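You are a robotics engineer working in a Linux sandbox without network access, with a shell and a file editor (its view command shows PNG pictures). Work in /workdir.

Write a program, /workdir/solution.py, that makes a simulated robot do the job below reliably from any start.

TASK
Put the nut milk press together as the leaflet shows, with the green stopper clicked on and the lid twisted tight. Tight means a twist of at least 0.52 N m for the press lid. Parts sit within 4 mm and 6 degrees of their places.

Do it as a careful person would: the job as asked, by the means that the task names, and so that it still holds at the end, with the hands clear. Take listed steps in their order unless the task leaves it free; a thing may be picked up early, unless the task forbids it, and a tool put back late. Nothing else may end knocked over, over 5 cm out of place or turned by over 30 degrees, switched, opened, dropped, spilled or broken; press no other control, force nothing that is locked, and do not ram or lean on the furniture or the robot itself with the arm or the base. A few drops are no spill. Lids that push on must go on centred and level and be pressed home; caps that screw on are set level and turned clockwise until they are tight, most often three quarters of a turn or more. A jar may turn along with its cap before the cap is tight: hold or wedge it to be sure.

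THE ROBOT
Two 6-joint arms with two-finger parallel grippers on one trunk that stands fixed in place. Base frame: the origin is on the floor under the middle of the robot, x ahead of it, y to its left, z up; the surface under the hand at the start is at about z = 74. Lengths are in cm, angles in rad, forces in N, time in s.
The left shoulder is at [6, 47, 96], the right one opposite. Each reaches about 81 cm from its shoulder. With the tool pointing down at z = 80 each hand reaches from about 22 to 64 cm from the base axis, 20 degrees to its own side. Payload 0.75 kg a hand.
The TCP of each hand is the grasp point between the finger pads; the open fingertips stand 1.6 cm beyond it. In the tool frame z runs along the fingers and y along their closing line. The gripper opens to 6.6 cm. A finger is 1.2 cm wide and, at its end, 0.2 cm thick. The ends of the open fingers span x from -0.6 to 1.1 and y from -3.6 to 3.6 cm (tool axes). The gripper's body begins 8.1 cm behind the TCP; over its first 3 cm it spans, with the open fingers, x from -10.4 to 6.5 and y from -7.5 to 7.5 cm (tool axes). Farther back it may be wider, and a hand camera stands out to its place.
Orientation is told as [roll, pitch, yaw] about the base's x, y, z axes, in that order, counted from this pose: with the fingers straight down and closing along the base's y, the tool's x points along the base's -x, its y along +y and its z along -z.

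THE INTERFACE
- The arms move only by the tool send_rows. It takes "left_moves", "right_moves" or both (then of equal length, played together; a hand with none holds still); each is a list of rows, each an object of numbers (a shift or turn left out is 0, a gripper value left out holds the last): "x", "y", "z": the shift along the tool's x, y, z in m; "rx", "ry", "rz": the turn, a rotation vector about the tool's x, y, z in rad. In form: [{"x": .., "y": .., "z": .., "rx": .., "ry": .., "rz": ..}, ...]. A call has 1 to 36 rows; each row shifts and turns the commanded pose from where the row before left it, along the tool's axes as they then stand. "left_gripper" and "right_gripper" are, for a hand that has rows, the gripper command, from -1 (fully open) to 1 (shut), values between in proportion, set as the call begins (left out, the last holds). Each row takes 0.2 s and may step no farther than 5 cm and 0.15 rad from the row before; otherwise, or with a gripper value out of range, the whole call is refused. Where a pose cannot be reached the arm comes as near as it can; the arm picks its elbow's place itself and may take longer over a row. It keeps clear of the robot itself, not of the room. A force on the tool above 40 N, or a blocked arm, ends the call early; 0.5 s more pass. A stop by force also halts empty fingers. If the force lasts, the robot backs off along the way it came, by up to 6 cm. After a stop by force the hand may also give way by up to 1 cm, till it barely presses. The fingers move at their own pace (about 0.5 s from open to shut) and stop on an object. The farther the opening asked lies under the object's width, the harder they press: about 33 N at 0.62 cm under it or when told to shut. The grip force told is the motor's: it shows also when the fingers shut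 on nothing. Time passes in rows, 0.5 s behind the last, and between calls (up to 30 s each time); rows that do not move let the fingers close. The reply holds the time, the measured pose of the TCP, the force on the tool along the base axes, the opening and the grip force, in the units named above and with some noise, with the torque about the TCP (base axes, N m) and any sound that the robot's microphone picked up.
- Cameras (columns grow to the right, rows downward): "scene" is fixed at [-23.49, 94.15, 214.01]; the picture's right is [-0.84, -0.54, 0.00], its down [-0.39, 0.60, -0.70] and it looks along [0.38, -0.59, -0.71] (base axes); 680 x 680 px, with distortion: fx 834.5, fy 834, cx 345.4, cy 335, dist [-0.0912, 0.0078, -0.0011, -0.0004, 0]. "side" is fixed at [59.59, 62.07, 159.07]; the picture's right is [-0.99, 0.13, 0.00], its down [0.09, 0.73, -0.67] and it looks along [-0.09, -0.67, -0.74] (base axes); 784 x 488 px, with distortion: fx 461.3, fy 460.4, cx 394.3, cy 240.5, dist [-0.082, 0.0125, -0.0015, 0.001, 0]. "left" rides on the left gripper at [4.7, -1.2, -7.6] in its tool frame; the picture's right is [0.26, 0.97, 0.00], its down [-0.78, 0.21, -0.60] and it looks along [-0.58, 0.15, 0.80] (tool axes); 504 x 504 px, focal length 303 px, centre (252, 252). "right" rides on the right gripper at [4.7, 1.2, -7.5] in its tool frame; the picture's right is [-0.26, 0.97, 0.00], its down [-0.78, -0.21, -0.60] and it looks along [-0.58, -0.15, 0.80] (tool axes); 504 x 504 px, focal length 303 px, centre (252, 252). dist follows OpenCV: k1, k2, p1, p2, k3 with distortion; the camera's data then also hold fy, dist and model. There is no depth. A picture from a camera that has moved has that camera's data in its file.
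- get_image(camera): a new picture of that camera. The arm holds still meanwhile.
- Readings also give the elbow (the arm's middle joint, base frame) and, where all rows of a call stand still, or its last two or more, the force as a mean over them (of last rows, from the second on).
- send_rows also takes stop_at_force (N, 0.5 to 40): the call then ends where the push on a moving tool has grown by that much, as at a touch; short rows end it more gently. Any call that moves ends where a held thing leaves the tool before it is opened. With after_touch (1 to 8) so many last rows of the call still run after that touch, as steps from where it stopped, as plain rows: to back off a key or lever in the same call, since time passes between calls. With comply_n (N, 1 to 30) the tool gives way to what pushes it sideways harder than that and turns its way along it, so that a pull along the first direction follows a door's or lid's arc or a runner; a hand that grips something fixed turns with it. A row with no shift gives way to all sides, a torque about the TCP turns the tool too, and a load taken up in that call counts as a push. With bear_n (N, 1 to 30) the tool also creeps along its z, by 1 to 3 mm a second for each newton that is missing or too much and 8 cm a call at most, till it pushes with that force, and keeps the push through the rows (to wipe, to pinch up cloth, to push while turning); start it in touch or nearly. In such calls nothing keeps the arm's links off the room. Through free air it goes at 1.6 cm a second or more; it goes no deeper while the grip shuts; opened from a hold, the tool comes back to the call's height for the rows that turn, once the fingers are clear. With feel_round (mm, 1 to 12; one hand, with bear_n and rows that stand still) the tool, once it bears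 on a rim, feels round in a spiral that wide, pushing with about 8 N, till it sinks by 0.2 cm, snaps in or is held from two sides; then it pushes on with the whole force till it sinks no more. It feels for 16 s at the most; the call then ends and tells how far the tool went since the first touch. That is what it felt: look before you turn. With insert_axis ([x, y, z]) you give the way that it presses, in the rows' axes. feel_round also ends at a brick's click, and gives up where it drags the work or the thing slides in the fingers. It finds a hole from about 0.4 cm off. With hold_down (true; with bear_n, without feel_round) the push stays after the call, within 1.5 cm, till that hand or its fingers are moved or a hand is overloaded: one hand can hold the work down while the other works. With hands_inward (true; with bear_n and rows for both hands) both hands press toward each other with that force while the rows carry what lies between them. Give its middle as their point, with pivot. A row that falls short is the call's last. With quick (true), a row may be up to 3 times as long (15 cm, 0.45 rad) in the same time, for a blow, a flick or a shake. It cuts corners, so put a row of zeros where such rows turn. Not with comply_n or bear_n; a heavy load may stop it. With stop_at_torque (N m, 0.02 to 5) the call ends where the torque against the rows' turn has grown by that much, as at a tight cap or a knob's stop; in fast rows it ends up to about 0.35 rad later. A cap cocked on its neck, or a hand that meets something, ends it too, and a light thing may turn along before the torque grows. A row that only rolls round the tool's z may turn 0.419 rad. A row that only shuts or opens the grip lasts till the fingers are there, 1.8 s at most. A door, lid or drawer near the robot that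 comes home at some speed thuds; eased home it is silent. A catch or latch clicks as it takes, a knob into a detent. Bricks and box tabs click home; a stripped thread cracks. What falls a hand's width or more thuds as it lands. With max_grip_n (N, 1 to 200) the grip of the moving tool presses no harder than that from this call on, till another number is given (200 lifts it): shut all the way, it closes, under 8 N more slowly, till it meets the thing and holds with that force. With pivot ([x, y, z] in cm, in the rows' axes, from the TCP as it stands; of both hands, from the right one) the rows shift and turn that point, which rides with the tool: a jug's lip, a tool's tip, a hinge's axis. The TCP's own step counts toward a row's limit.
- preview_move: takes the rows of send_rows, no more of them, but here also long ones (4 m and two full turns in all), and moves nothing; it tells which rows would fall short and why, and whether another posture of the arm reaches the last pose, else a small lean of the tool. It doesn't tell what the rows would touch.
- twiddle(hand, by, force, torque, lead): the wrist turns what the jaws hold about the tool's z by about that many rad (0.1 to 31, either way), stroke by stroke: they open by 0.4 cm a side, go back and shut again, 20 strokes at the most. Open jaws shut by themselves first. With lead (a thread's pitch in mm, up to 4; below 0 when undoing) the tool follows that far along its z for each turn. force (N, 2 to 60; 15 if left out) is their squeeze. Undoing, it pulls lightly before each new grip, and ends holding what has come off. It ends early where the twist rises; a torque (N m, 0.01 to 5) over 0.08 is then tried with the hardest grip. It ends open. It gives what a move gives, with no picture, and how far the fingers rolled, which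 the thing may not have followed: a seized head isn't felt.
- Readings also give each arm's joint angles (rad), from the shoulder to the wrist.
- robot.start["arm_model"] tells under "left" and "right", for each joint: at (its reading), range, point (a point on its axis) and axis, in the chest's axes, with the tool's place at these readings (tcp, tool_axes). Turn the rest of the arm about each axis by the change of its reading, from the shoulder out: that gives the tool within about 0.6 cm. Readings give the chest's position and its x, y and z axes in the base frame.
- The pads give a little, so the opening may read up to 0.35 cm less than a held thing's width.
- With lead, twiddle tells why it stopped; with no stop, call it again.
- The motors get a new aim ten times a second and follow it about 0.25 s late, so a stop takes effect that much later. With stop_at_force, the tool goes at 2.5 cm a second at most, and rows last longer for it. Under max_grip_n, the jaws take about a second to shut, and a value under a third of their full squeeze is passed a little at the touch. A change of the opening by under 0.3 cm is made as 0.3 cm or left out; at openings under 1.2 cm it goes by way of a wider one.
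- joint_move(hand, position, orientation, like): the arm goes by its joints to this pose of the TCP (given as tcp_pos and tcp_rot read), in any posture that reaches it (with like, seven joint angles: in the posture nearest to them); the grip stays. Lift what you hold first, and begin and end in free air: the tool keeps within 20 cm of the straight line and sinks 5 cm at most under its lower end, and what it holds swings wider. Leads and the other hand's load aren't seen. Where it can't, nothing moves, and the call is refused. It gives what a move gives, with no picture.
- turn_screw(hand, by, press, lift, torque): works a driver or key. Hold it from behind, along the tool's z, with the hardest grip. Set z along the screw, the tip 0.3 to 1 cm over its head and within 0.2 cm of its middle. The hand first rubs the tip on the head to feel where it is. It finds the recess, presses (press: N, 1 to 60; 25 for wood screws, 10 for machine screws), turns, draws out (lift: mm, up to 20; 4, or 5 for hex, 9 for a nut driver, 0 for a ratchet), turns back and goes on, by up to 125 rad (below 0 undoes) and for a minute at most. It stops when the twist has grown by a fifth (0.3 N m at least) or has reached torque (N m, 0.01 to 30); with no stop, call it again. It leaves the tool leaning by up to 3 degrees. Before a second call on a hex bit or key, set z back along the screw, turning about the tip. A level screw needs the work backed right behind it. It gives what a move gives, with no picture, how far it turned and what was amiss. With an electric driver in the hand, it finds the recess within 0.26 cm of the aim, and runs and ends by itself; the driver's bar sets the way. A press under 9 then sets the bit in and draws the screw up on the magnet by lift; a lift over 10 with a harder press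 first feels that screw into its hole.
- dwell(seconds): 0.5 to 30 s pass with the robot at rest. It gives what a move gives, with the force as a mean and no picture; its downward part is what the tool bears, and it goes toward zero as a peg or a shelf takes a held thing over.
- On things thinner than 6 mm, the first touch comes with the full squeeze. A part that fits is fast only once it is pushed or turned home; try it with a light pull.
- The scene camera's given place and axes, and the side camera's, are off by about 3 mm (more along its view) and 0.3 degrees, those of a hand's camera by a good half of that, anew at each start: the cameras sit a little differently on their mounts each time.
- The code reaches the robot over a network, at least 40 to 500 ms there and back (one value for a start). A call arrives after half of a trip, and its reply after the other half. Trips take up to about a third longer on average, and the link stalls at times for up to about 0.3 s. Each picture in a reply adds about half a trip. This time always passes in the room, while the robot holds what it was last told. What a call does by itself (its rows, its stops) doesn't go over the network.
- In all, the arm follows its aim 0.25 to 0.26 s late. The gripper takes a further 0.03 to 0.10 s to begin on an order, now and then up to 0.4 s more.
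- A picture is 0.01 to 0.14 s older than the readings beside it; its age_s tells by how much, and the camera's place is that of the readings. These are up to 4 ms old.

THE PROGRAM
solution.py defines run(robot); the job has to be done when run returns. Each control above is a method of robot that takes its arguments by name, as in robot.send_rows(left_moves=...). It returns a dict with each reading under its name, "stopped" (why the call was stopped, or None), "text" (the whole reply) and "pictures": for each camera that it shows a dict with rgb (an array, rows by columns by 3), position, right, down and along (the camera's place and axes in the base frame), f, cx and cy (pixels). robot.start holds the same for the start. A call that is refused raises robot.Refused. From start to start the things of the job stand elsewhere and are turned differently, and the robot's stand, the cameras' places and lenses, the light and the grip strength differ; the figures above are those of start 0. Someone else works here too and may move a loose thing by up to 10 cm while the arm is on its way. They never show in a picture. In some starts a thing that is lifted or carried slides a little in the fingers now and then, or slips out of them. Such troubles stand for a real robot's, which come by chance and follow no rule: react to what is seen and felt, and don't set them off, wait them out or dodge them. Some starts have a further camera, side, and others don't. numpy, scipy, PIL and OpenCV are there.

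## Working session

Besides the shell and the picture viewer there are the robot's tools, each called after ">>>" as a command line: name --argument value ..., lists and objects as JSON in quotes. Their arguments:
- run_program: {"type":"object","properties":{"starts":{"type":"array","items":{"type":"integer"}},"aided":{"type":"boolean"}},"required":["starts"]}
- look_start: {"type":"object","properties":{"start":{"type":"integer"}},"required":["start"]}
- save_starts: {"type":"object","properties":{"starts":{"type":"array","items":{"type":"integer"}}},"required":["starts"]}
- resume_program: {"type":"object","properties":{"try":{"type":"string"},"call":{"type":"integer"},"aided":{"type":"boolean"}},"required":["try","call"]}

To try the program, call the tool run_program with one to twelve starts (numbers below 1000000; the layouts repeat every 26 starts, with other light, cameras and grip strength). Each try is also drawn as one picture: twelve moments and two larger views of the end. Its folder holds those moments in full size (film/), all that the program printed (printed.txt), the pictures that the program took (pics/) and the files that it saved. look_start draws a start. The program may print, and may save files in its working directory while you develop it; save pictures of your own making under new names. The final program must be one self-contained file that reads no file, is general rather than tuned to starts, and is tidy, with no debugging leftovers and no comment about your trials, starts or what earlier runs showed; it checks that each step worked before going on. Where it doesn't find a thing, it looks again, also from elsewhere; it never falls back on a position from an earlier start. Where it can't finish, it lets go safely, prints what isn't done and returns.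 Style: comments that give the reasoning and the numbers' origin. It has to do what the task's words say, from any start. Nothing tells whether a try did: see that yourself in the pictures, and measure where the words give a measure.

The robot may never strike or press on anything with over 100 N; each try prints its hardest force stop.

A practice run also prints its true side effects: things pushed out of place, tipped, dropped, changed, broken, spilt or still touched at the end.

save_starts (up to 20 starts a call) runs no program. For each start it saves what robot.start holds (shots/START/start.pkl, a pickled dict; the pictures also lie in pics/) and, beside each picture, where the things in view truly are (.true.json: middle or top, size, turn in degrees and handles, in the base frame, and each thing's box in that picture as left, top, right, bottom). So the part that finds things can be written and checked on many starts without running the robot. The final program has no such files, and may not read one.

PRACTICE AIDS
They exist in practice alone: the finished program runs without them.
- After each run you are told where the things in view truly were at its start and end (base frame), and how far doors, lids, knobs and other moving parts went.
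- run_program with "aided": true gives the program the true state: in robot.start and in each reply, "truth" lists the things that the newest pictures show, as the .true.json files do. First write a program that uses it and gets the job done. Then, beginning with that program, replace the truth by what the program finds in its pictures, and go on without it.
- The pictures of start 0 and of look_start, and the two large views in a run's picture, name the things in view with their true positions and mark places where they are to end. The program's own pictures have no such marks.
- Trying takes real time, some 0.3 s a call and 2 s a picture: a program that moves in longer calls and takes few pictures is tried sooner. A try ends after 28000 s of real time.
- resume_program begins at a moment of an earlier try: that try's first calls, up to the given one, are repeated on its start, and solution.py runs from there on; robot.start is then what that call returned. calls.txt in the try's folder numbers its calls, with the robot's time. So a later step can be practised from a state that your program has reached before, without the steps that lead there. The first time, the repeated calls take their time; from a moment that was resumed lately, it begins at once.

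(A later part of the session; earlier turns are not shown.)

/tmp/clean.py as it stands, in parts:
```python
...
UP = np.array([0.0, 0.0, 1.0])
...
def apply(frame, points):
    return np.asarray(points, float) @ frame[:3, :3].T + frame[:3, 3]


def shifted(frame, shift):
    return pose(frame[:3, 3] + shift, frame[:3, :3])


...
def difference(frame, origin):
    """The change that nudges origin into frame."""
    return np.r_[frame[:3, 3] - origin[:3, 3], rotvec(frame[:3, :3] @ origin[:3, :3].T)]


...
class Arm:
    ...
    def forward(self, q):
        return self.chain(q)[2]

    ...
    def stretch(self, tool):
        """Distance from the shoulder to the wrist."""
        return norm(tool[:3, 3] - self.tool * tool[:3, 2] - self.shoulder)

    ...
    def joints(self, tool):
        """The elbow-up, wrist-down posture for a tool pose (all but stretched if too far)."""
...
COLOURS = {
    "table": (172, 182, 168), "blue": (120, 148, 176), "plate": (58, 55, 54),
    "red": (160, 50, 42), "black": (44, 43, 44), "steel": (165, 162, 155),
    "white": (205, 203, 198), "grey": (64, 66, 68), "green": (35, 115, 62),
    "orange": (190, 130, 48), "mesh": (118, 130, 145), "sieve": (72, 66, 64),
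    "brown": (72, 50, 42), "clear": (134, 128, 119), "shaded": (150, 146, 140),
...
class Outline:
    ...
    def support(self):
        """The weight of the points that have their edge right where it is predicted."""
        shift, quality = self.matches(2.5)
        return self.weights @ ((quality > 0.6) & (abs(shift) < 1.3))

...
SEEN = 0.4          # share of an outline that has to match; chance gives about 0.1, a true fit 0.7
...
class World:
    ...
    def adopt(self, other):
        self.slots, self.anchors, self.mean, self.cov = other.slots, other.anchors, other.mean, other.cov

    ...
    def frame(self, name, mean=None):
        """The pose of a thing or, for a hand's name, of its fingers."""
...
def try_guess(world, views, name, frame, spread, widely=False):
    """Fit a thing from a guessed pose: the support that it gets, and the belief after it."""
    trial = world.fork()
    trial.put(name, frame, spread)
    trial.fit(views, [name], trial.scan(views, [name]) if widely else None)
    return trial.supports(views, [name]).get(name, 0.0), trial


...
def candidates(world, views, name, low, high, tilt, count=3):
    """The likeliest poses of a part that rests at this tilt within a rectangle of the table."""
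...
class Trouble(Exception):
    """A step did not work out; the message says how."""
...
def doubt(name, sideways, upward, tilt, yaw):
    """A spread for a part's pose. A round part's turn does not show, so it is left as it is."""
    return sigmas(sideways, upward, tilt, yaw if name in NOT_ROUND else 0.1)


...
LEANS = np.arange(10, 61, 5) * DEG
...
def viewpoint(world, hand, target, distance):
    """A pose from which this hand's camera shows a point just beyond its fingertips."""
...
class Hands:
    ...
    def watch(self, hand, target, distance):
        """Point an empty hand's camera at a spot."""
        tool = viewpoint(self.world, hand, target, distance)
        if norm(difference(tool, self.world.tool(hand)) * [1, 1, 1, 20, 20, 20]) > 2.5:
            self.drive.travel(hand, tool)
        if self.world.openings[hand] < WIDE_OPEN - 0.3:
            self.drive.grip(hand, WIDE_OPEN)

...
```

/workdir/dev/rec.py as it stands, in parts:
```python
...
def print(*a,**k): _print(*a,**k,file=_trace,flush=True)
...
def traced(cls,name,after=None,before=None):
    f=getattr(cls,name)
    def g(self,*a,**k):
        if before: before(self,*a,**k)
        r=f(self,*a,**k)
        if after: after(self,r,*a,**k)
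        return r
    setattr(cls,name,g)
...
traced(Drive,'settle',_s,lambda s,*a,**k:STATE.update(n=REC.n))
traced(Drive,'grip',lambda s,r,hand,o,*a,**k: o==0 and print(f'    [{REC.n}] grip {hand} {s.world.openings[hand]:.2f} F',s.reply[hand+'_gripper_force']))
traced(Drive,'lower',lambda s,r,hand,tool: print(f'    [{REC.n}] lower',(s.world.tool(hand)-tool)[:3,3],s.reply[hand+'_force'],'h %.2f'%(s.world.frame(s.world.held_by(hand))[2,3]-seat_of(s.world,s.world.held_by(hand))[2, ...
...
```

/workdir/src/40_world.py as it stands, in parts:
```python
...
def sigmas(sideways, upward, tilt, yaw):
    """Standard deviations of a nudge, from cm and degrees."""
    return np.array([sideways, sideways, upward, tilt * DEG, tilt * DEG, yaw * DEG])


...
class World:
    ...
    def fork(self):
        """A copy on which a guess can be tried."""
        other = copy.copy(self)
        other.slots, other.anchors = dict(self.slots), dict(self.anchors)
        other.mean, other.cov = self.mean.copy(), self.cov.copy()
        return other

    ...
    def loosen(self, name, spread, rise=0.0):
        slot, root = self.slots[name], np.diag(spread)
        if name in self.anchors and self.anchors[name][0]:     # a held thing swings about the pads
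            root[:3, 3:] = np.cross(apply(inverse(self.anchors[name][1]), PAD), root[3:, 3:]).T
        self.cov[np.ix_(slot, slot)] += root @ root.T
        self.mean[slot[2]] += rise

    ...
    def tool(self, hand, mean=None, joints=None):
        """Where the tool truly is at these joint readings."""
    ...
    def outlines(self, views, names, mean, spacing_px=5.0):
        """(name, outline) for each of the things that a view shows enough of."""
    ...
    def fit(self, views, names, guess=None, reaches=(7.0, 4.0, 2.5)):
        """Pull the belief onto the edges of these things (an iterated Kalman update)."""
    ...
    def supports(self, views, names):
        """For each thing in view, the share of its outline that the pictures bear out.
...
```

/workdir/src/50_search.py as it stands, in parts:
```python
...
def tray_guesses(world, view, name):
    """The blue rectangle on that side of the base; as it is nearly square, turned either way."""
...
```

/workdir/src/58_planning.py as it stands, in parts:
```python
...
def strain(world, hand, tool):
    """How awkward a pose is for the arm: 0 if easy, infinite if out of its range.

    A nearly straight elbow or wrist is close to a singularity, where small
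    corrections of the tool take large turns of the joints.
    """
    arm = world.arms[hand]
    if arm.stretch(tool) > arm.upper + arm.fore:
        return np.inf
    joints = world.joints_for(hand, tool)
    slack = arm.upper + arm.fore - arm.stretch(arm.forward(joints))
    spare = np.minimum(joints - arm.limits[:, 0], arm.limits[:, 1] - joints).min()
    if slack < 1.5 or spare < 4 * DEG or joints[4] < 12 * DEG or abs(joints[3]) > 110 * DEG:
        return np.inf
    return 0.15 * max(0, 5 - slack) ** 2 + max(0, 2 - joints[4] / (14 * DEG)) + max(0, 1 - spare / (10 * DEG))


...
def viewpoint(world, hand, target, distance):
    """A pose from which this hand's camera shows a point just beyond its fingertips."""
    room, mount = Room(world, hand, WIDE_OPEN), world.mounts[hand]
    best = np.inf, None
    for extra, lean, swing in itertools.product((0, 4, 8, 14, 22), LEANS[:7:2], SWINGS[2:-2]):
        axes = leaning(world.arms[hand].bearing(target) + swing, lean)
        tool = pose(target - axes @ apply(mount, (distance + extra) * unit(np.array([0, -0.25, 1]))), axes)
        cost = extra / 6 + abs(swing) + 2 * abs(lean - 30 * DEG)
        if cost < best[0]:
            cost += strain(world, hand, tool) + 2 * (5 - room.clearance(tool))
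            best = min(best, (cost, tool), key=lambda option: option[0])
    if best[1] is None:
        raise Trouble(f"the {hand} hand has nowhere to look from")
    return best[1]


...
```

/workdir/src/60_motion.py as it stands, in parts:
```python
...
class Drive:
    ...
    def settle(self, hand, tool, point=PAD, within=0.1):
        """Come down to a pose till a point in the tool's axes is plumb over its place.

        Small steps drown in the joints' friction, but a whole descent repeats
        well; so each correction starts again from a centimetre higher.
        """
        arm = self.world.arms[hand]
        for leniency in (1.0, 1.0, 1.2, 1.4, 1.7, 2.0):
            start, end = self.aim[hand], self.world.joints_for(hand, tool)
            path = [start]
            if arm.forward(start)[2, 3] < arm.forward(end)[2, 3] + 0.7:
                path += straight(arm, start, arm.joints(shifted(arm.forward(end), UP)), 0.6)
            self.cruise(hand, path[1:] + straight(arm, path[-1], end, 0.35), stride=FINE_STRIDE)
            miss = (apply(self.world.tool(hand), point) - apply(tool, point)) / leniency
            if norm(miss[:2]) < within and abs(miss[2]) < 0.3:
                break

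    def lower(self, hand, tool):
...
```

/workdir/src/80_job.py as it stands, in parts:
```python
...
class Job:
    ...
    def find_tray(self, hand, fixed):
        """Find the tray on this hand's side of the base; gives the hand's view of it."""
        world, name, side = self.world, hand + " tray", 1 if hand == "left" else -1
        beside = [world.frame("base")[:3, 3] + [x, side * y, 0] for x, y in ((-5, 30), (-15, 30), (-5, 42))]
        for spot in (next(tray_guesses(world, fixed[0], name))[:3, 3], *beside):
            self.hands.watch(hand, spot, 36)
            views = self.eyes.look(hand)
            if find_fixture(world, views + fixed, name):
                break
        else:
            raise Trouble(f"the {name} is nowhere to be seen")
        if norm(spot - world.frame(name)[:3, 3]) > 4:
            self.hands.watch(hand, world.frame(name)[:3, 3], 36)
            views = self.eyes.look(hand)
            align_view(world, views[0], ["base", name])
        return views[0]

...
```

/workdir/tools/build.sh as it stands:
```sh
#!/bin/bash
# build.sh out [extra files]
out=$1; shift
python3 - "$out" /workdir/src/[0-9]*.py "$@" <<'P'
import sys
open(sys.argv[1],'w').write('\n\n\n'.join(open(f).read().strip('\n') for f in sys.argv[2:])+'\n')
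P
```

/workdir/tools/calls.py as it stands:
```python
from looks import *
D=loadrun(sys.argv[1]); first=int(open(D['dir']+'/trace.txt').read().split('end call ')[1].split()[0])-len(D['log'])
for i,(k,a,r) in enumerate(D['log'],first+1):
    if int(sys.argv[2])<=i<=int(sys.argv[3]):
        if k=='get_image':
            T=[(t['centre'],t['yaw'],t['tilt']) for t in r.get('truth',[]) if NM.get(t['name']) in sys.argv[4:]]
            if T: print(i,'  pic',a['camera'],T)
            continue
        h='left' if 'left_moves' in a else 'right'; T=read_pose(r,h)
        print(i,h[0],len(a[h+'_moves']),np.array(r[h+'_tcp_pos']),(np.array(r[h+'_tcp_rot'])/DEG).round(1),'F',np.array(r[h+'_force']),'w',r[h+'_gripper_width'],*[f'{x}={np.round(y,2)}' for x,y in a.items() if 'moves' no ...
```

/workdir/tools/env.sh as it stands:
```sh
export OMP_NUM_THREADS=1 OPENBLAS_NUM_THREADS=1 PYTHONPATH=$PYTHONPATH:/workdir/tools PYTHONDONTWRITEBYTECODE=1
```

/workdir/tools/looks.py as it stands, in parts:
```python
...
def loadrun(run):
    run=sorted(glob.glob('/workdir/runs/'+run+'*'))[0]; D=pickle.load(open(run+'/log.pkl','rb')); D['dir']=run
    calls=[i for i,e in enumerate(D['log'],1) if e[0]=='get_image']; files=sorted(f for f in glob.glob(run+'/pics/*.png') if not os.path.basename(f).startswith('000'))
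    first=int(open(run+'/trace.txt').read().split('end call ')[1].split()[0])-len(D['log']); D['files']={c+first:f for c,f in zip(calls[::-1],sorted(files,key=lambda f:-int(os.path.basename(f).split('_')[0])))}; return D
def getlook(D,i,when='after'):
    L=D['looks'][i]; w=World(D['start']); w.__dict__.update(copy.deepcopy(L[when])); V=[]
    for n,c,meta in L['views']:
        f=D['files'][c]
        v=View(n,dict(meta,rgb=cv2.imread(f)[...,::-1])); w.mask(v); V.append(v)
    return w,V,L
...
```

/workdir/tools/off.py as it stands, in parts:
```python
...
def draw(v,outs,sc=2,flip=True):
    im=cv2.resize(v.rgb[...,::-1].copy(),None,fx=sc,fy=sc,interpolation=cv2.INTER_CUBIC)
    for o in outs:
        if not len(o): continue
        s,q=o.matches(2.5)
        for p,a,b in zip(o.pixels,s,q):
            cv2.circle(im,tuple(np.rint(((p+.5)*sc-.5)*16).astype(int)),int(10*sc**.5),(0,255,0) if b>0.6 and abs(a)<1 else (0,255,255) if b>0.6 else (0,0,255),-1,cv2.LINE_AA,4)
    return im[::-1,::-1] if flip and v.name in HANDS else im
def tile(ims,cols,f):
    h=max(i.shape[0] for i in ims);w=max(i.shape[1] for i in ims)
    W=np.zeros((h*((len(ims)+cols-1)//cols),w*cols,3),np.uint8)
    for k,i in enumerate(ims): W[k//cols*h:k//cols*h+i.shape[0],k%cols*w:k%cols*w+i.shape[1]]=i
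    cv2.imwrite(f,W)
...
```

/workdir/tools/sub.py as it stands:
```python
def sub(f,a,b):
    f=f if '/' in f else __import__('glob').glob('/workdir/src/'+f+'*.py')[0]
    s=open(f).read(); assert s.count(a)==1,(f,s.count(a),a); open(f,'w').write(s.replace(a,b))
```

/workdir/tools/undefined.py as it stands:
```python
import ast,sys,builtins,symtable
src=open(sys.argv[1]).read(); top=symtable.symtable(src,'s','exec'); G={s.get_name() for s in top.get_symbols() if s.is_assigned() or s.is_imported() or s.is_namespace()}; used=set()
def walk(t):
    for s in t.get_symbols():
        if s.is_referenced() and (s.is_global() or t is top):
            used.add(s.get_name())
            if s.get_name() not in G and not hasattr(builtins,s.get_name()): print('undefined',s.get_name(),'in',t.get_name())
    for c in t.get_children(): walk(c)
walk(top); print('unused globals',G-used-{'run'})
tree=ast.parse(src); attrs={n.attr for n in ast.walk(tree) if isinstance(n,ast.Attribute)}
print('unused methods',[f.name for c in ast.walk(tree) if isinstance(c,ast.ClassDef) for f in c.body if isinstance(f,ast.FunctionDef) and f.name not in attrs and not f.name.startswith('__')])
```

View /tmp/o.png

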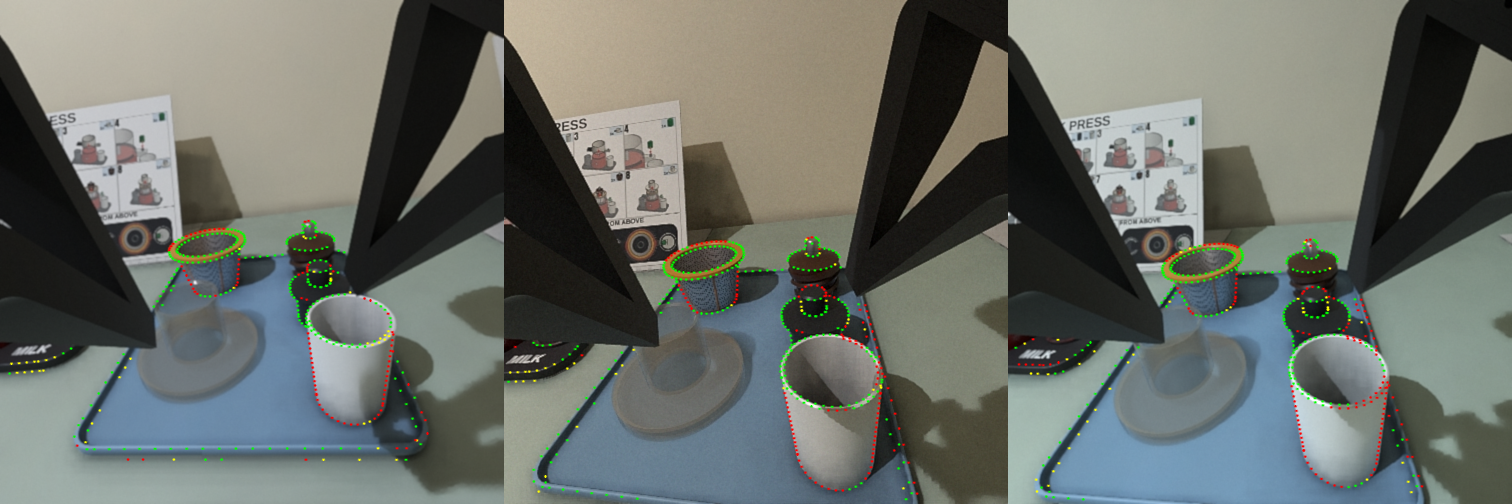

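```bash
cd /workdir; . tools/env.sh; cat src/25_models.py; cat tools/tune.py; cat > /tmp/mc2.py <<'E'
from looks import *
D=loadrun('023_start1'); w,V,L=getlook(D,6)
print([ (v.name,w.supports([v],['milk cup']),[round(o.weights.sum(),1) for n,o in w.outlines([v],['milk cup'],w.mean)]) for v in V])
tile([cv2.resize(draw(v,[o for n,o in w.outlines([v],['milk cup'],w.mean)],1),(504,504)) for v in V[:2]],2,'/tmp/o.png')
E
python3 /tmp/mc2.py
```

```text
# ---------------------------------------------------------------------------
# The things of the job and the gripper. Sizes are in cm, triangulated from
# close hand-camera views; each origin is the middle of the thing's underside.
# ---------------------------------------------------------------------------


def ring(material, inner, outer, bottom, top, **options):
    return Lathe(material, [(inner, bottom), (outer, bottom), (outer, top), (inner, top),
                            (inner, bottom)], **options)


def glint(inner, outer, height):
    """The end face of a clear wall, which shows denser than the wall itself."""
    return Lathe("clear", [(outer, height), (inner, height)], sharp=False)


def cup(outside, inside):
    return [Lathe(outside, [(0, 0), (2.5, 0), (2.89, 7.6), (2.67, 7.6)]),
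            Lathe(inside, [(2.67, 7.6), (2.3, 0.3), (0, 0.3)], sharp=False)]


TRAY = [Slab("blue", [(2.0, 0), (1.9, 1.05), (1.62, 1.05), (1.35, 0.4), (0, 0.4)], (11.1, 13.1))]

# The base's x axis points from the pulp side to the milk side, its y axis to the back.
SHAPES = {
    "base": [Slab("plate", [(3.1, 0), (3.1, 1.3), (0, 1.3)], (11.1, 3.5)),
             Lathe("red", [(6.4, 1.3), (6.2, 10.03), (0, 10.03)]),
             ring("black", 5.65, 6.2, 10.03, 10.73, gap=1.9),
             Lathe("steel", [(0.6, 10.03), (0.6, 13.2), (0, 13.2)], sharp=False),
             Lathe("steel", [(3.24, 1.78), (2.85, 1.78)], centre=(10.4, 0)),
             Lathe("steel", [(3.24, 1.78), (2.85, 1.78)], centre=(-10.4, 0))],
    "left tray": TRAY,
    "right tray": TRAY,
    "pulp cup": cup("grey", "soot"),
    "milk cup": cup("white", "shaded"),
    "bowl": [ring("clear", 5.24, 5.49, 0.48, 7.0), ring("clear", 0.88, 5.49, 0, 0.48),
             glint(5.24, 5.49, 7.0), glint(5.24, 5.49, 0.48),
             box("white", (5.3, -1.0, 0.1), (10.2, 1.0, 1.7)),
             box("black", (-10.15, -1.34, 0.1), (-5.3, 1.34, 2.3)),
             Lathe("black", [(0.46, 1.7), (0.46, 2.57), (0, 2.57)], centre=(8.9, 0))],
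    "stopper": [Lathe("green", [(0, 0), (0.9, 0), (0.9, 2.0), (0.7, 2.2), (0, 2.2)])],
    "cage": [ring("black", 4.66, 5.05, 0, 0.8), ring("black", 4.68, 5.05, 5.0, 6.0),
             box("black", (4.7, -0.45, 0.8), (5.0, 0.45, 5.0)),
             box("black", (-5.0, -0.45, 0.8), (-4.7, 0.45, 5.0)),
             box("white", (-0.49, 4.68, 0.8), (0.49, 5.0, 5.0)),
             box("white", (-0.49, -5.0, 0.8), (0.49, -4.68, 5.0))],
    "strainer": [ring("orange", 4.12, 5.05, 6.05, 6.4),
                 Lathe("mesh", [(0, 0), (3.15, 0), (4.35, 6.05)]),
                 Lathe("sieve", [(4.12, 6.05), (3.82, 4.6)], sharp=False),
                 Lathe("soot", [(3.82, 4.6), (2.95, 0.3), (0, 0.3)], sharp=False)],
    "auger": [Lathe("brown", [(0, 0), (2.2, 0), (3.1, 4.25), (3.1, 4.98)], sharp=False),
              Lathe("brown", [(3.1, 4.98), (0.8, 5.62)]),
              Lathe("steel", [(0.8, 5.62), (0.8, 6.2)], sharp=False),     # mirrors the brown
              Lathe("steel", [(0.8, 6.2), (0.8, 7.28), (0.65, 7.5), (0, 7.5)])],
    "lid": [ring("clear", 5.61, 5.95, 0, 1.01), ring("clear", 2.55, 5.95, 1.01, 1.41),
            Lathe("clear", [(2.55, 1.41), (2.95, 1.41), (2.95, 6.8), (2.73, 6.8), (2.55, 1.41)]),
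            glint(2.73, 2.95, 6.8)],
    "pusher": [Lathe("black", [(0, 0), (2.19, 0), (2.42, 0.3), (2.42, 3.8), (3.07, 3.8),
                               (3.07, 4.29), (1.15, 4.66)]),
               Lathe("black", [(1.15, 4.66), (1.15, 6.37), (1.0, 6.6), (0, 6.6)])],
}
FIXTURES = ("base", "left tray", "right tray")
NOT_ROUND = ("bowl", "cage")
TRAY_FLOOR, PLATE_TOP = 0.4, 1.3
# How far each part tilts when it lies on its side, in degrees; this follows from its outline.
TOPPLED = {"pulp cup": 87, "milk cup": 87, "bowl": 90, "stopper": 90, "cage": 90,
           "strainer": 73, "auger": 78, "lid": 119, "pusher": 79}


@functools.lru_cache(maxsize=64)
def fingers(opening):
    """Both fingers in the tool's axes: a blade that tapers to the tip, and its root."""
    blade = ([(x, y, 1.65) for y in (0, 0.21) for x in (-0.13, 0.87)]
             + [(x, y, -3.2) for y in (0.48, 2.31) for x in (-1.87, 1.85)])
    root = [(x, y, z) for y in (0.55, 2.4)
            for z, *ends in ((-3.3, -1.8, 1.8), (-4.7, -2.6, 2.8), (-5.3, -2.8, 3.1), (-8.1, -2, 2))
            for x in ends]
    return [Hull("black", [(x, side * (y + opening / 2), z) for x, y, z in corners], ridges)
            for corners, ridges in ((blade, [(0, 1), (0, 4), (3, 7)]), (root, ()))
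            for side in (1, -1)]


# Rail, motor, hand camera and the block opposite it, in the tool's axes.
GRIPPER_BODY = [box("black", low, high, sharp=False) for low, high in (
    ((-2.5, -7.5, -10.6), (2.5, 7.5, -8.1)), ((-3.0, -3.2, -21.0), (3.4, 3.2, -8.1)),
    ((3.9, -2.6, -9.6), (6.5, 2.6, -7.0)), ((-10.4, -3.0, -15.0), (-3.0, 3.0, -9.5)))]
ARM_LINK = box("black", (-6.0, -5.0, -3.0), (3.5, 5.0, 33.0), sharp=False)
from looks import *
def tune(name,make,p0,looks,spread=sigmas(.1,.02,.2,.1),its=4,things=None):
    """Gauss-Newton on shape parameters with a free small nudge of the thing per look."""
    p=np.array(p0,float); data=[getlook(D,i)[:2] for D,i in looks]
    for it in range(its):
        SHAPES[name]=make(*p); H=np.eye(len(p))*25; g=(np.array(p0)-p)*25; res=[]
        for w0,V in data:
            w=w0.fork(); w.loosen(name,spread); w.fit(V,[name],reaches=(4.,2.5))
            A=[];b=[];W=[]
            for n,o in w.outlines(V,[name],w.mean,3.0):
                s,q=o.matches(4.0 if it<2 else 2.5); eye=inverse(o.to_camera)[:3,3]; J=[]
                def pts(pp): return np.vstack([e[0] for sh in make(*pp) if sh.sharp for e in sh.edges(eye,0.01)])
                from scipy.spatial import cKDTree
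                def off(pp):
                    P=pts(pp); near=P[cKDTree(P).query(o.points)[1]]; return ((o.view.pixels(apply(o.to_camera,near))-o.pixels)*o.normals).sum(1)
                o0=off(p)
                for k in range(len(p)): J.append((off(p+0.01*np.eye(len(p))[k])-o0)/0.01)
                R=o.to_camera[:3,:3]; S=o.sensitivity(); A.append(np.c_[np.array(J).T,S[:,:3]@R,S[:,3:]@R]); b.append(s); W.append(np.maximum(q-.6,0)*2.5/(1+(s/(2 if it<2 else 1))**2)**2); res+=list((q>.6)&(abs(s)<1))
            if not A: continue
            A=np.vstack(A);b=np.concatenate(b);W=np.concatenate(W); M=A.T@(A*W[:,None]); v=A.T@(W*b); n=len(p); M[n:,n:]+=np.diag(10/spread**2)
            K=M[:n,n:]@np.linalg.inv(M[n:,n:]); H+=M[:n,:n]-K@M[n:,:n]; g+=v[:n]-K@v[n:]
        p=p+np.linalg.solve(H,g); print(it,'good %.2f'%np.mean(res),p.round(3).tolist(),np.sqrt(np.diag(np.linalg.inv(H))).round(3).tolist() if it==its-1 else '')
    return p
[('scene', {'milk cup': np.float32(0.6440192)}, [np.float32(45.6)]), ('left', {'milk cup': np.float32(0.1283577)}, [np.float32(8.5)]), ('right', {}, [])]
```

View /tmp/o.png

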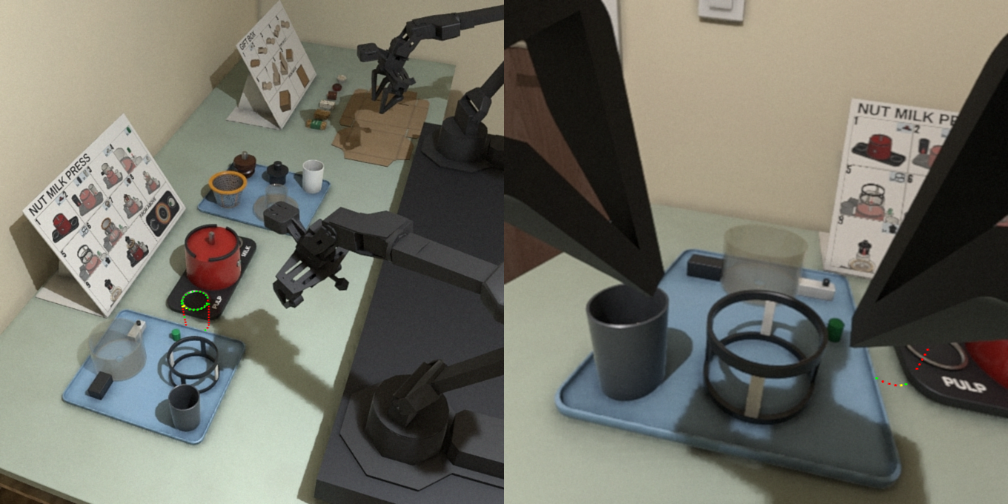

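```bash
cd /workdir; . tools/env.sh; cat > /tmp/mc3.py <<'E'
from looks import *
data=[]
for run in sorted(glob.glob('runs/019_*')+glob.glob('runs/021_*')):
    if run.endswith('11'): continue
    D=loadrun(run[5:]+'/'); idx=[k for k,L in enumerate(D['looks']) if L['name']=='milk cup'][:7]
    for j,i in enumerate(idx):
        w,V,L=getlook(D,i)
        if 'milk cup' in w.anchors: data.append((j,w,V))
for wv,sh in ((205,150),(240,150),(270,150),(300,150),(270,180)):
    COLOURS['white']=(wv,wv*.99,wv*.966); COLOURS['shaded']=(sh,sh*.973,sh*.933)
    res=collections.defaultdict(list)
    for j,w,V in data:
        t=w.fork(); t.loosen('milk cup',sigmas(.05,.02,.2,.1)); t.fit(V,['milk cup'],reaches=(2.5,))
        res[j].append(t.supports(V,['milk cup']).get('milk cup',0))
    print(wv,sh,'mean',np.array([np.mean(res[j]) for j in res]),'min',np.array([np.min(res[j]) for j in res]))
E
python3 /tmp/mc3.py
```

```text
Traceback (most recent call last):
  File "/tmp/mc3.py", line 5, in <module>
    D=loadrun(run[5:]+'/'); idx=[k for k,L in enumerate(D['looks']) if L['name']=='milk cup'][:7]
  File "/workdir/tools/looks.py", line 4, in loadrun
    run=sorted(glob.glob('/workdir/runs/'+run+'*'))[0]; D=pickle.load(open(run+'/log.pkl','rb')); D['dir']=run
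                                                                      ~~~~^^^^^^^^^^^^^^^^^^^^^
NotADirectoryError: [Errno 20] Not a directory: '/workdir/runs/019_start1/calls.txt/log.pkl'
```

```bash
cd /workdir; . tools/env.sh; sed -i "s#run\[5:\]+'/'#run[5:]#" /tmp/mc3.py; python3 /tmp/mc3.py
```

```text
205 150 mean [0.5  0.38 0.43 0.44 0.56 0.55 0.62] min [0.45 0.23 0.1  0.   0.43 0.32 0.48]
240 150 mean [0.55 0.46 0.47 0.49 0.59 0.56 0.64] min [0.5  0.3  0.1  0.03 0.45 0.32 0.49]
270 150 mean [0.68 0.55 0.53 0.53 0.61 0.58 0.64] min [0.62 0.38 0.1  0.02 0.49 0.36 0.49]
300 150 mean [0.73 0.58 0.6  0.6  0.67 0.6  0.65] min [0.68 0.39 0.11 0.02 0.52 0.39 0.47]
270 180 mean [0.71 0.56 0.54 0.54 0.62 0.59 0.65] min [0.65 0.38 0.1  0.02 0.49 0.36 0.5 ]
```

```bash
cd /workdir; . tools/env.sh; cat > tools/coltune.py <<'E'
from looks import *
Ds=[loadrun(run[5:]) for run in sorted(glob.glob('runs/019_*')+glob.glob('runs/021_*')) if not run.endswith('11')]
def test(name,variants,n=7,of=None):
    data=[]
    for D in Ds:
        idx=[k for k,L in enumerate(D['looks']) if L['name']==(of or name) and L['result']>.25]
        idx=idx[:n-1]+idx[-1:]
        for j,i in enumerate(idx):
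            w,V,L=getlook(D,i)
            if name in w.anchors: data.append((j,w,V))
    old=dict(COLOURS)
    for var in [{}]+variants:
        COLOURS.update(old)
        for k,f in var.items(): COLOURS[k]=tuple(f*np.array(old[k]))
        res=collections.defaultdict(list)
        for j,w,V in data:
            s=w.supports(V,[name])
            if name in s: res[j].append(s[name])
        print(name,var,'%.3f'%np.mean(sum(res.values(),[])),'mean',np.array([np.mean(res[j]) for j in res]),'low',np.array([np.percentile(res[j],10) for j in res]),flush=True)
    COLOURS.update(old)
if sys.argv[1]=='a':
    test('milk cup',[{'white':1.45},{'white':1.45,'shaded':1.3},{'white':1.65,'shaded':1.3},{'white':1.9,'shaded':1.5},{'white':1.24,'table':.8,'blue':.85}])
    test('right tray',[{'table':.8,'blue':.85},{'table':.8},{'blue':.8},{'blue':1.2}],3,'milk cup')
    test('pulp cup',[{'grey':.75},{'grey':1.3},{'table':.8,'blue':.85}])
    test('strainer',[{'orange':1.3},{'orange':.8},{'mesh':1.3},{'mesh':.75},{'table':.8,'blue':.85}])
    test('stopper',[{'green':1.3},{'green':.75}])
else:
    test('bowl',[{'white':1.45},{'clear':1.2},{'clear':.8},{'white':1.24,'table':.8,'blue':.85}])
    test('cage',[{'white':1.45},{'white':.8}])
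    test('lid',[{'clear':1.2},{'clear':.8},{'table':.8,'blue':.85}])
    test('auger',[{'steel':1.25},{'steel':.75},{'brown':1.3},{'brown':.75}])
E
python3 tools/coltune.py a > /tmp/a.txt & python3 tools/coltune.py b > /tmp/b.txt; wait; cat /tmp/a.txt /tmp/b.txt | sed 's/0\././g'
```

```text
milk cup {} .560 mean [.5  .53 .57 .49 .53 .56 .74] low [.46 .41 .48 .37 .48 .5  .66]
milk cup {'white': 1.45} .649 mean [.72 .67 .71 .55 .56 .56 .77] low [.68 .57 .62 .42 .51 .49 .71]
milk cup {'white': 1.45, 'shaded': 1.3} .664 mean [.74 .69 .72 .55 .58 .59 .78] low [.7  .61 .63 .44 .52 .51 .72]
milk cup {'white': 1.65, 'shaded': 1.3} .686 mean [.77 .73 .74 .56 .6  .6  .8 ] low [.73 .65 .64 .4  .54 .53 .72]
milk cup {'white': 1.9, 'shaded': 1.5} .690 mean [.81 .72 .75 .54 .59 .6  .82] low [.75 .65 .64 .35 .51 .53 .71]
milk cup {'white': 1.24, 'table': .8, 'blue': .85} .668 mean [.74 .7  .72 .55 .58 .59 .8 ] low [.7  .62 .63 .43 .52 .51 .74]
right tray {} .554 mean [.66 .47 .54] low [.58 .35 .45]
right tray {'table': .8, 'blue': .85} .570 mean [.67 .47 .57] low [.57 .38 .48]
right tray {'table': .8} .537 mean [.6  .41 .61] low [.51 .27 .55]
right tray {'blue': .8} .516 mean [.6  .48 .47] low [.55 .35 .34]
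right tray {'blue': 1.2} .559 mean [.64 .43 .61] low [.56 .3  .56]
pulp cup {} .636 mean [.74 .69 .5  .57 .6  .57 .8 ] low [.62 .58 .43 .5  .53 .51 .74]
pulp cup {'grey': .75} .598 mean [.71 .67 .51 .56 .52 .49 .74] low [.58 .55 .45 .48 .44 .42 .66]
pulp cup {'grey': 1.3} .604 mean [.69 .6  .42 .54 .61 .6  .78] low [.54 .48 .32 .47 .54 .5  .71]
pulp cup {'table': .8, 'blue': .85} .636 mean [.74 .69 .5  .56 .59 .57 .8 ] low [.63 .59 .42 .5  .53 .51 .73]
strainer {} .633 mean [.76 .65 .6  .45 .61 .61 .74] low [.74 .59 .54 .36 .51 .55 .7 ]
strainer {'orange': 1.3} .627 mean [.78 .65 .59 .4  .6  .61 .75] low [.75 .59 .52 .31 .5  .55 .71]
strainer {'orange': .8} .626 mean [.74 .64 .59 .46 .61 .61 .73] low [.73 .58 .51 .36 .51 .55 .68]
strainer {'mesh': 1.3} .648 mean [.8  .68 .61 .48 .61 .62 .74] low [.78 .62 .54 .37 .5  .56 .7 ]
strainer {'mesh': .75} .625 mean [.74 .64 .59 .45 .6  .61 .74] low [.71 .6  .53 .36 .49 .55 .7 ]
strainer {'table': .8, 'blue': .85} .652 mean [.8  .68 .62 .47 .62 .63 .75] low [.77 .61 .56 .37 .51 .57 .72]
stopper {} .812 mean [.9  .96 .84 .67 .67 .91 .74] low [.78 .94 .73 .62 .61 .79 .59]
stopper {'green': 1.3} .820 mean [.9  .96 .87 .66 .66 .92 .78] low [.79 .94 .78 .6  .61 .78 .62]
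stopper {'green': .75} .793 mean [.88 .95 .76 .67 .66 .9  .72] low [.76 .94 .66 .6  .59 .81 .59]
bowl {} .655 mean [.83 .71 .64 .58 .58 .61 .63] low [.76 .65 .54 .39 .46 .5  .55]
bowl {'white': 1.45} .665 mean [.83 .73 .65 .58 .6  .62 .65] low [.76 .68 .56 .4  .47 .51 .57]
bowl {'clear': 1.2} .622 mean [.7  .67 .64 .54 .56 .58 .68] low [.63 .58 .56 .4  .44 .5  .56]
bowl {'clear': .8} .613 mean [.84 .68 .56 .55 .56 .6  .52] low [.79 .6  .39 .27 .4  .51 .4 ]
bowl {'white': 1.24, 'table': .8, 'blue': .85} .666 mean [.83 .73 .65 .59 .6  .63 .64] low [.75 .68 .56 .4  .47 .51 .57]
cage {} .774 mean [.86 .81 .76 .77 .77 .79 .66] low [.8  .7  .72 .74 .65 .75 .58]
cage {'white': 1.45} .771 mean [.88 .83 .76 .76 .75 .77 .66] low [.83 .72 .72 .71 .65 .74 .59]
cage {'white': .8} .770 mean [.84 .81 .76 .77 .76 .78 .66] low [.77 .69 .72 .73 .65 .74 .58]
lid {} .654 mean [.78 .73 .67 .71 .6  .54 .54] low [.71 .65 .6  .65 .54 .43 .48]
lid {'clear': 1.2} .512 mean [.57 .57 .51 .56 .48 .39 .51] low [.46 .45 .35 .5  .41 .19 .46]
lid {'clear': .8} .609 mean [.77 .67 .65 .64 .55 .52 .45] low [.71 .5  .54 .51 .49 .49 .36]
lid {'table': .8, 'blue': .85} .654 mean [.78 .73 .67 .71 .6  .54 .54] low [.7  .65 .6  .65 .54 .43 .48]
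auger {} .711 mean [.87 .77 .7  .66 .71 .72 .54] low [.83 .71 .59 .51 .57 .6  .49]
auger {'steel': 1.25} .680 mean [.82 .72 .68 .65 .67 .68 .53] low [.77 .65 .6  .45 .53 .58 .49]
auger {'steel': .75} .718 mean [.88 .8  .71 .65 .72 .72 .54] low [.85 .73 .58 .54 .57 .57 .48]
auger {'brown': 1.3} .724 mean [.89 .79 .72 .67 .71 .72 .56] low [.86 .71 .6  .51 .58 .59 .49]
auger {'brown': .75} .692 mean [.83 .75 .68 .66 .71 .71 .5 ] low [.79 .7  .56 .51 .56 .56 .45]
```

```bash
cd /workdir; . tools/env.sh; python3 tools/calls.py 021_start11 53 60; python3 - <<'E'
from sub import sub
sub('30','''    "table": (172, 182, 168), "blue": (120, 148, 176), "plate": (58, 55, 54),
    "red": (160, 50, 42), "black": (44, 43, 44), "steel": (165, 162, 155),
    "white": (205, 203, 198), "grey": (64, 66, 68), "green": (35, 115, 62),
    "orange": (190, 130, 48), "mesh": (118, 130, 145), "sieve": (72, 66, 64),
    "brown": (72, 50, 42), "clear": (134, 128, 119), "shaded": (150, 146, 140),
''','''    "table": (138, 146, 134), "blue": (102, 126, 150), "plate": (58, 55, 54),
    "red": (160, 50, 42), "black": (44, 43, 44), "steel": (155, 152, 146),
    "white": (254, 252, 246), "grey": (64, 66, 68), "green": (42, 138, 74),
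    "orange": (190, 130, 48), "mesh": (118, 130, 145), "sieve": (72, 66, 64),
    "brown": (86, 60, 50), "clear": (134, 128, 119), "shaded": (180, 175, 168),
''')
sub('50','''def find_part(world, views, name, areas, fallen):''','''def stolen_share(world, views, name):
    """How much of a part's support it owes to edges that things behind it would explain as well.

    A steel ring of the base, say, looks just like the rim of a cup that stands before it.
    """
    without = world.fork()
    del without.anchors[name]
    near = [other for other in without.anchors if norm((world.frame(other) - world.frame(name))[:3, 3]) < 25]
    with_it, without_it = (sum(outline.support() for _, outline in belief.outlines(views, near, belief.mean))
                           for belief in (world, without))
    own = sum(outline.weights.sum() for _, outline in world.outlines(views, [name], world.mean))
    return max(0.0, without_it - with_it) / (own + 2)


def find_part(world, views, name, areas, fallen):''')
sub('50','''                yield share - handicap, trial
''','''                yield share - handicap - (stolen_share(trial, views, name) if share > SEEN else 0), trial
''')
sub('60','''        for leniency in (1.0, 1.0, 1.2, 1.4, 1.7, 2.0):
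''','''        for leniency in (1.0, 1.0, 1.2, 1.4, 1.7, 1 + 0.4 / within):
''')
sub('60','''            if norm(miss[:2]) < within and abs(miss[2]) < 0.3:
                break
''','''            if norm(miss[:2]) < within and abs(miss[2]) < 0.3:
                return
        raise Trouble(f"the {hand} hand does not get to where it is needed")
''')
E
grep -h "settle x[56]" runs/019_*/trace.txt runs/021_*/trace.txt | head -20; cat tools/off.py | head -20
cat > /tmp/mc4.py <<'E'
from looks import *
for run in sys.argv[1:]:
    D=loadrun(run); out=[]
    w,V,L=getlook(D,0,'before')
    for i,L in enumerate(D['looks'][:9]):
        name=L['name']; t=np.array(D['looks'][8]['truth'][name]['centre']); good=[(0,0)];bad=[(0,0)]
        for low,high in L['args'][0]:
            for fr in candidates(w,V,name,low,high,0.):
                s,tr=try_guess(w,V,name,fr,doubt(name,.5,.03,.1,5)); st=stolen_share(tr,V,name) if s>.3 else 0
                (good if norm(tr.frame(name)[:2,3]-t[:2])<1.5 else bad).append((s-st,st))
        out.append('%s %.2f(%.2f)/%.2f(%.2f)'%(name[:4],*max(good),*max(bad)))
        s,tr=find_part(w,V,name,L['args'][0],False)
        if s>SEEN: w.adopt(tr)
    print(run,' '.join(out).replace('0.','.').replace('(.00)',''),flush=True)
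E
tools/build.sh /tmp/clean.py; python3 /tmp/mc4.py 023_start1 023_start10 023_start11 > /tmp/a.txt & python3 /tmp/mc4.py 023_start2 023_start5 023_start9 > /tmp/b.txt; wait; cat /tmp/a.txt /tmp/b.txt
```

```text
53 l 8 [28.52 36.23 99.92] [ -3.  -19.6 -20.9] F [ 1.7 -0.9  0.6] w 6.57
54 r 5 [ 20.65 -30.58  91.5 ] [  5.  -30.4  34.7] F [2.3 1.8 0.9] w 6.6
57 r 6 [ 29.38 -35.26 100.44] [  6.6 -21.7  18.5] F [-2.4  0.4 -1.1] w 6.6
58 l 11 [15.85 40.58 93.46] [ -0.3 -24.7 -16. ] F [ 1.5 -0.6 -0.1] w 6.57
59 l 1 [15.85 40.6  93.44] [ -0.3 -24.7 -16.1] F [ 0.4 -1.8  0.7] w 6.57
60 l 1 [15.84 40.61 93.42] [ -0.2 -24.7 -16.1] F [ 1.4 -1.  -0.3] w 6.57 left_gripper=-1.0
    [227] settle x5 [-0.04  0.07 -0.08]
    [492] settle x6 [-0.06  0.11 -0.23]
    [509] settle x5 [-0.03 -0.09 -0.05]
    [194] settle x5 [-0.09  0.07  0.34]
    [226] settle x5 [0.03 0.03 0.32]
    [95] settle x5 [ 0.03  0.01 -0.03]
    [204] settle x5 [-0.01  0.02  0.23]
    [315] settle x5 [ 0.01  0.03 -0.05]
    [511] settle x6 [ 0.27 -0.43  2.17]
    [547] settle x5 [ 0.08 -0.05 -0.08]
    [615] settle x6 [0.05 0.02 0.15]
    [426] settle x5 [-0.08  0.08 -0.14]
    [98] settle x5 [ 0.02  0.03 -0.13]
    [35] settle x6 [0.13 0.09 0.13]
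    [118] settle x5 [0.01 0.01 0.14]
    [428] settle x6 [0.2  0.11 0.34]
    [190] settle x5 [-0.    0.01 -0.05]
    [148] settle x5 [0.02 0.02 0.13]
    [106] settle x6 [0.3  0.19 0.59]
    [121] settle x6 [0.1  0.06 0.42]
import sys,glob,pickle,json,time
sys.path.insert(0,'/workdir/tools')
import subprocess; subprocess.run(['/workdir/tools/build.sh','/tmp/sol_%d.py'%__import__('os').getpid()]); _f='/tmp/sol_%d.py'%__import__('os').getpid(); exec(compile(open(_f).read(),_f,'exec')); np.set_printoptions(suppress=True,linewidth=200,precision=2)
from dims import *
Box=box
NM={'milk cup':'milk cup','pulp cup':'pulp cup','press bowl':'bowl','wiper cage':'cage','cone strainer':'strainer','auger':'auger','pusher':'pusher','spout stopper':'stopper','press lid':'lid','milk press motor base':'base','milk press parts tray':'tray L','milk press fittings tray':'tray R'}
def truthframes(things):
    return {NM[t['name']]:pose([*t['centre'][:2],t['foot_top_z'][0]],rot_z(t['yaw']*DEG)) for t in things if t['name'] in NM}
def mk(M,n): return M['tray' if n.startswith('tray') else n]
def fingermask(v):
    P=[[(0,0),(100,0),(165,275),(150,303),(0,225)],[(504,25),(485,45),(340,325),(342,352),(504,345)]]
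    for p in P:
        p=np.array(p)
        if v.name=='right': p=np.c_[503-p[:,0],p[:,1]]
        m=np.zeros((504,504),np.uint8); cv2.fillPoly(m,[503-p],1); m=cv2.dilate(m,np.ones((9,9)))
        v.free[m>0]=0
def jac(v,cam,pw,nrm):
    p0=v.pixels(apply(inverse(cam),pw)); J=[]
    for k in range(6):
        e=np.zeros(6);e[k]=1e-4
023_start1 stra .78(.03)/.10 cage .88/.15 pulp .82(.01)/.23 stop .94/.28 push .60/.29 auge .87/.21 milk .80/.21 bowl .85(.03)/.16 lid .68(.01)/.14
023_start10 stra .78(.01)/.09 cage .92/.15 pulp .75(.02)/.24 stop .97/.27 push .66/.40 auge .81/.17 milk .79(.01)/.23 bowl .83(.03)/.15 lid .72(.01)/.28
023_start11 stra .77(.02)/.09 cage .92/.15 pulp .82(.01)/.26 stop .78/.28 push .65(.01)/.29 auge .85/.18 milk .75/.21 bowl .87(.02)/.12 lid .81/.21
023_start2 stra .80(.02)/.10 cage .90(.01)/.22 pulp .64/.29 stop .88/.22 push .60(.01)/.30 auge .81(.02)/.18 milk .84/.25 bowl .83/.25 lid .85(.01)/.26
023_start5 stra .78/.09 cage .89/.13 pulp .75/.22 stop .92/.32 push .62/.27 auge .84/.24 milk .72/.16 bowl .81(.05)/.19 lid .79/.14
023_start9 stra .79(.02)/.09 cage .66(.01)/.12 pulp .69(.02)/.22 stop .62/.17 push .70(.02)/.28 auge .84/.26 milk .78/.28 bowl .72(.02)/.16 lid .73(.01)/.13
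```

```bash
cd /workdir; . tools/env.sh; python3 - <<'E'
from sub import sub
sub('80','''        beside = [world.frame("base")[:3, 3] + [x, side * y, 0] for x, y in ((-5, 30), (-15, 30), (-5, 42))]
        for spot in (next(tray_guesses(world, fixed[0], name))[:3, 3], *beside):
            self.hands.watch(hand, spot, 36)
''','''        for ahead, aside in itertools.product((-2, -14), (30, 42)):     # base and tray are each 30 cm long
            spot = world.frame("base")[:3, 3] + [ahead, side * aside, 0]
            self.hands.watch(hand, spot, 36)
''')
sub('58','''    if arm.stretch(tool) > arm.upper + arm.fore:
        return np.inf
''','''    if arm.stretch(tool) > arm.upper + arm.fore or norm(tool[:2, 3] - arm.shoulder[:2]) < 17:
        return np.inf     # too far, or so near that the gripper meets the arm's own foot
''')
sub('58','''itertools.product((0, 4, 8, 14, 22), LEANS''','''itertools.product((0, 4, 8, 14, 22, -distance / 3), LEANS''')
sub('58','''cost = extra / 6 + abs(swing)''','''cost = max(extra / 6, -extra) + abs(swing)''')
sub('60','''            miss = (apply(self.world.tool(hand), point) - apply(tool, point)) / leniency
            if norm(miss[:2]) < within and abs(miss[2]) < 0.3:
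                return
''','''            miss = apply(self.world.tool(hand), point) - apply(tool, point)
            if norm(miss[:2]) < within * leniency and abs(miss[2]) < 0.3 * min(leniency, 2.5):
                return
            if miss[2] > 1.2:     # far more than the sag, so it is a touch and nothing to make up for
                self.command[hand] = shifted(self.command[hand], -miss[2] * UP)
                break
''')
sub('dev/rec.py','''traced(Drive,'grip',''','''def _l(s,hand):
    arm=s.world.arms[hand]; m=difference(arm.forward(s.world.joints[hand]),arm.forward(s.aim[hand]))
    if norm(m[:3])>.9: print(f'    [{REC.n}] MISS',hand,m[:3])
traced(Drive,'learn',None,_l)
traced(Drive,'grip',''')
E
cat > /tmp/vp.py <<'E'
from looks import *
D=loadrun('023_start1'); w,V,L=getlook(D,8)
for x in (25,30,35,40,50,60,70,78):
    row=''
    for y in range(-60,61,6):
        try: viewpoint(w,'left' if y>0 else 'right',np.array([x,y,74.]),36); row+='o'
        except Trouble: row+='.'
    print(x,row)
E
python3 /tmp/vp.py
```

```text
25 ooooooooooooooooooooo
30 ooooooooooooooooooooo
35 ooooooooooooooooooooo
40 ooooooooooooooooooooo
50 ooooooooooooooooooooo
60 ooooooooooooooooooooo
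70 ooooooooooooooooooooo
78 ooooooooooooooooooooo
```

```bash
cd /workdir; . tools/env.sh; python3 - <<'E'
from sub import sub
sub('00','"""Assemble the nut milk press."""','''"""Put the nut milk press together, in the order of its leaflet.

The fits have a millimetre or two of play, while the arms' readings are off by
degrees and centimetres. So nothing is placed by the readings alone:

* Every thing is a simple solid whose edges are predicted in each picture. Where
  they really lie corrects one belief about all things, cameras and arm errors.
* A carried part is measured against its seat by both hands' cameras, lined up,
  and lowered by stages. It only counts as fitted once it is seen to sit.
* The stopper is pushed till its click is heard. The lid is turned till the
  twist that is read lies safely over the one asked for.
* After a mishap (a part was moved, has slid or has fallen) the hands are freed,
  the part is looked for anew, and its step is done again.
"""''')
E
tools/build.sh solution.py; python3 tools/undefined.py solution.py; wc solution.py
```

```text
unused globals set()
unused methods []
  2176  13409 110084 solution.py
```

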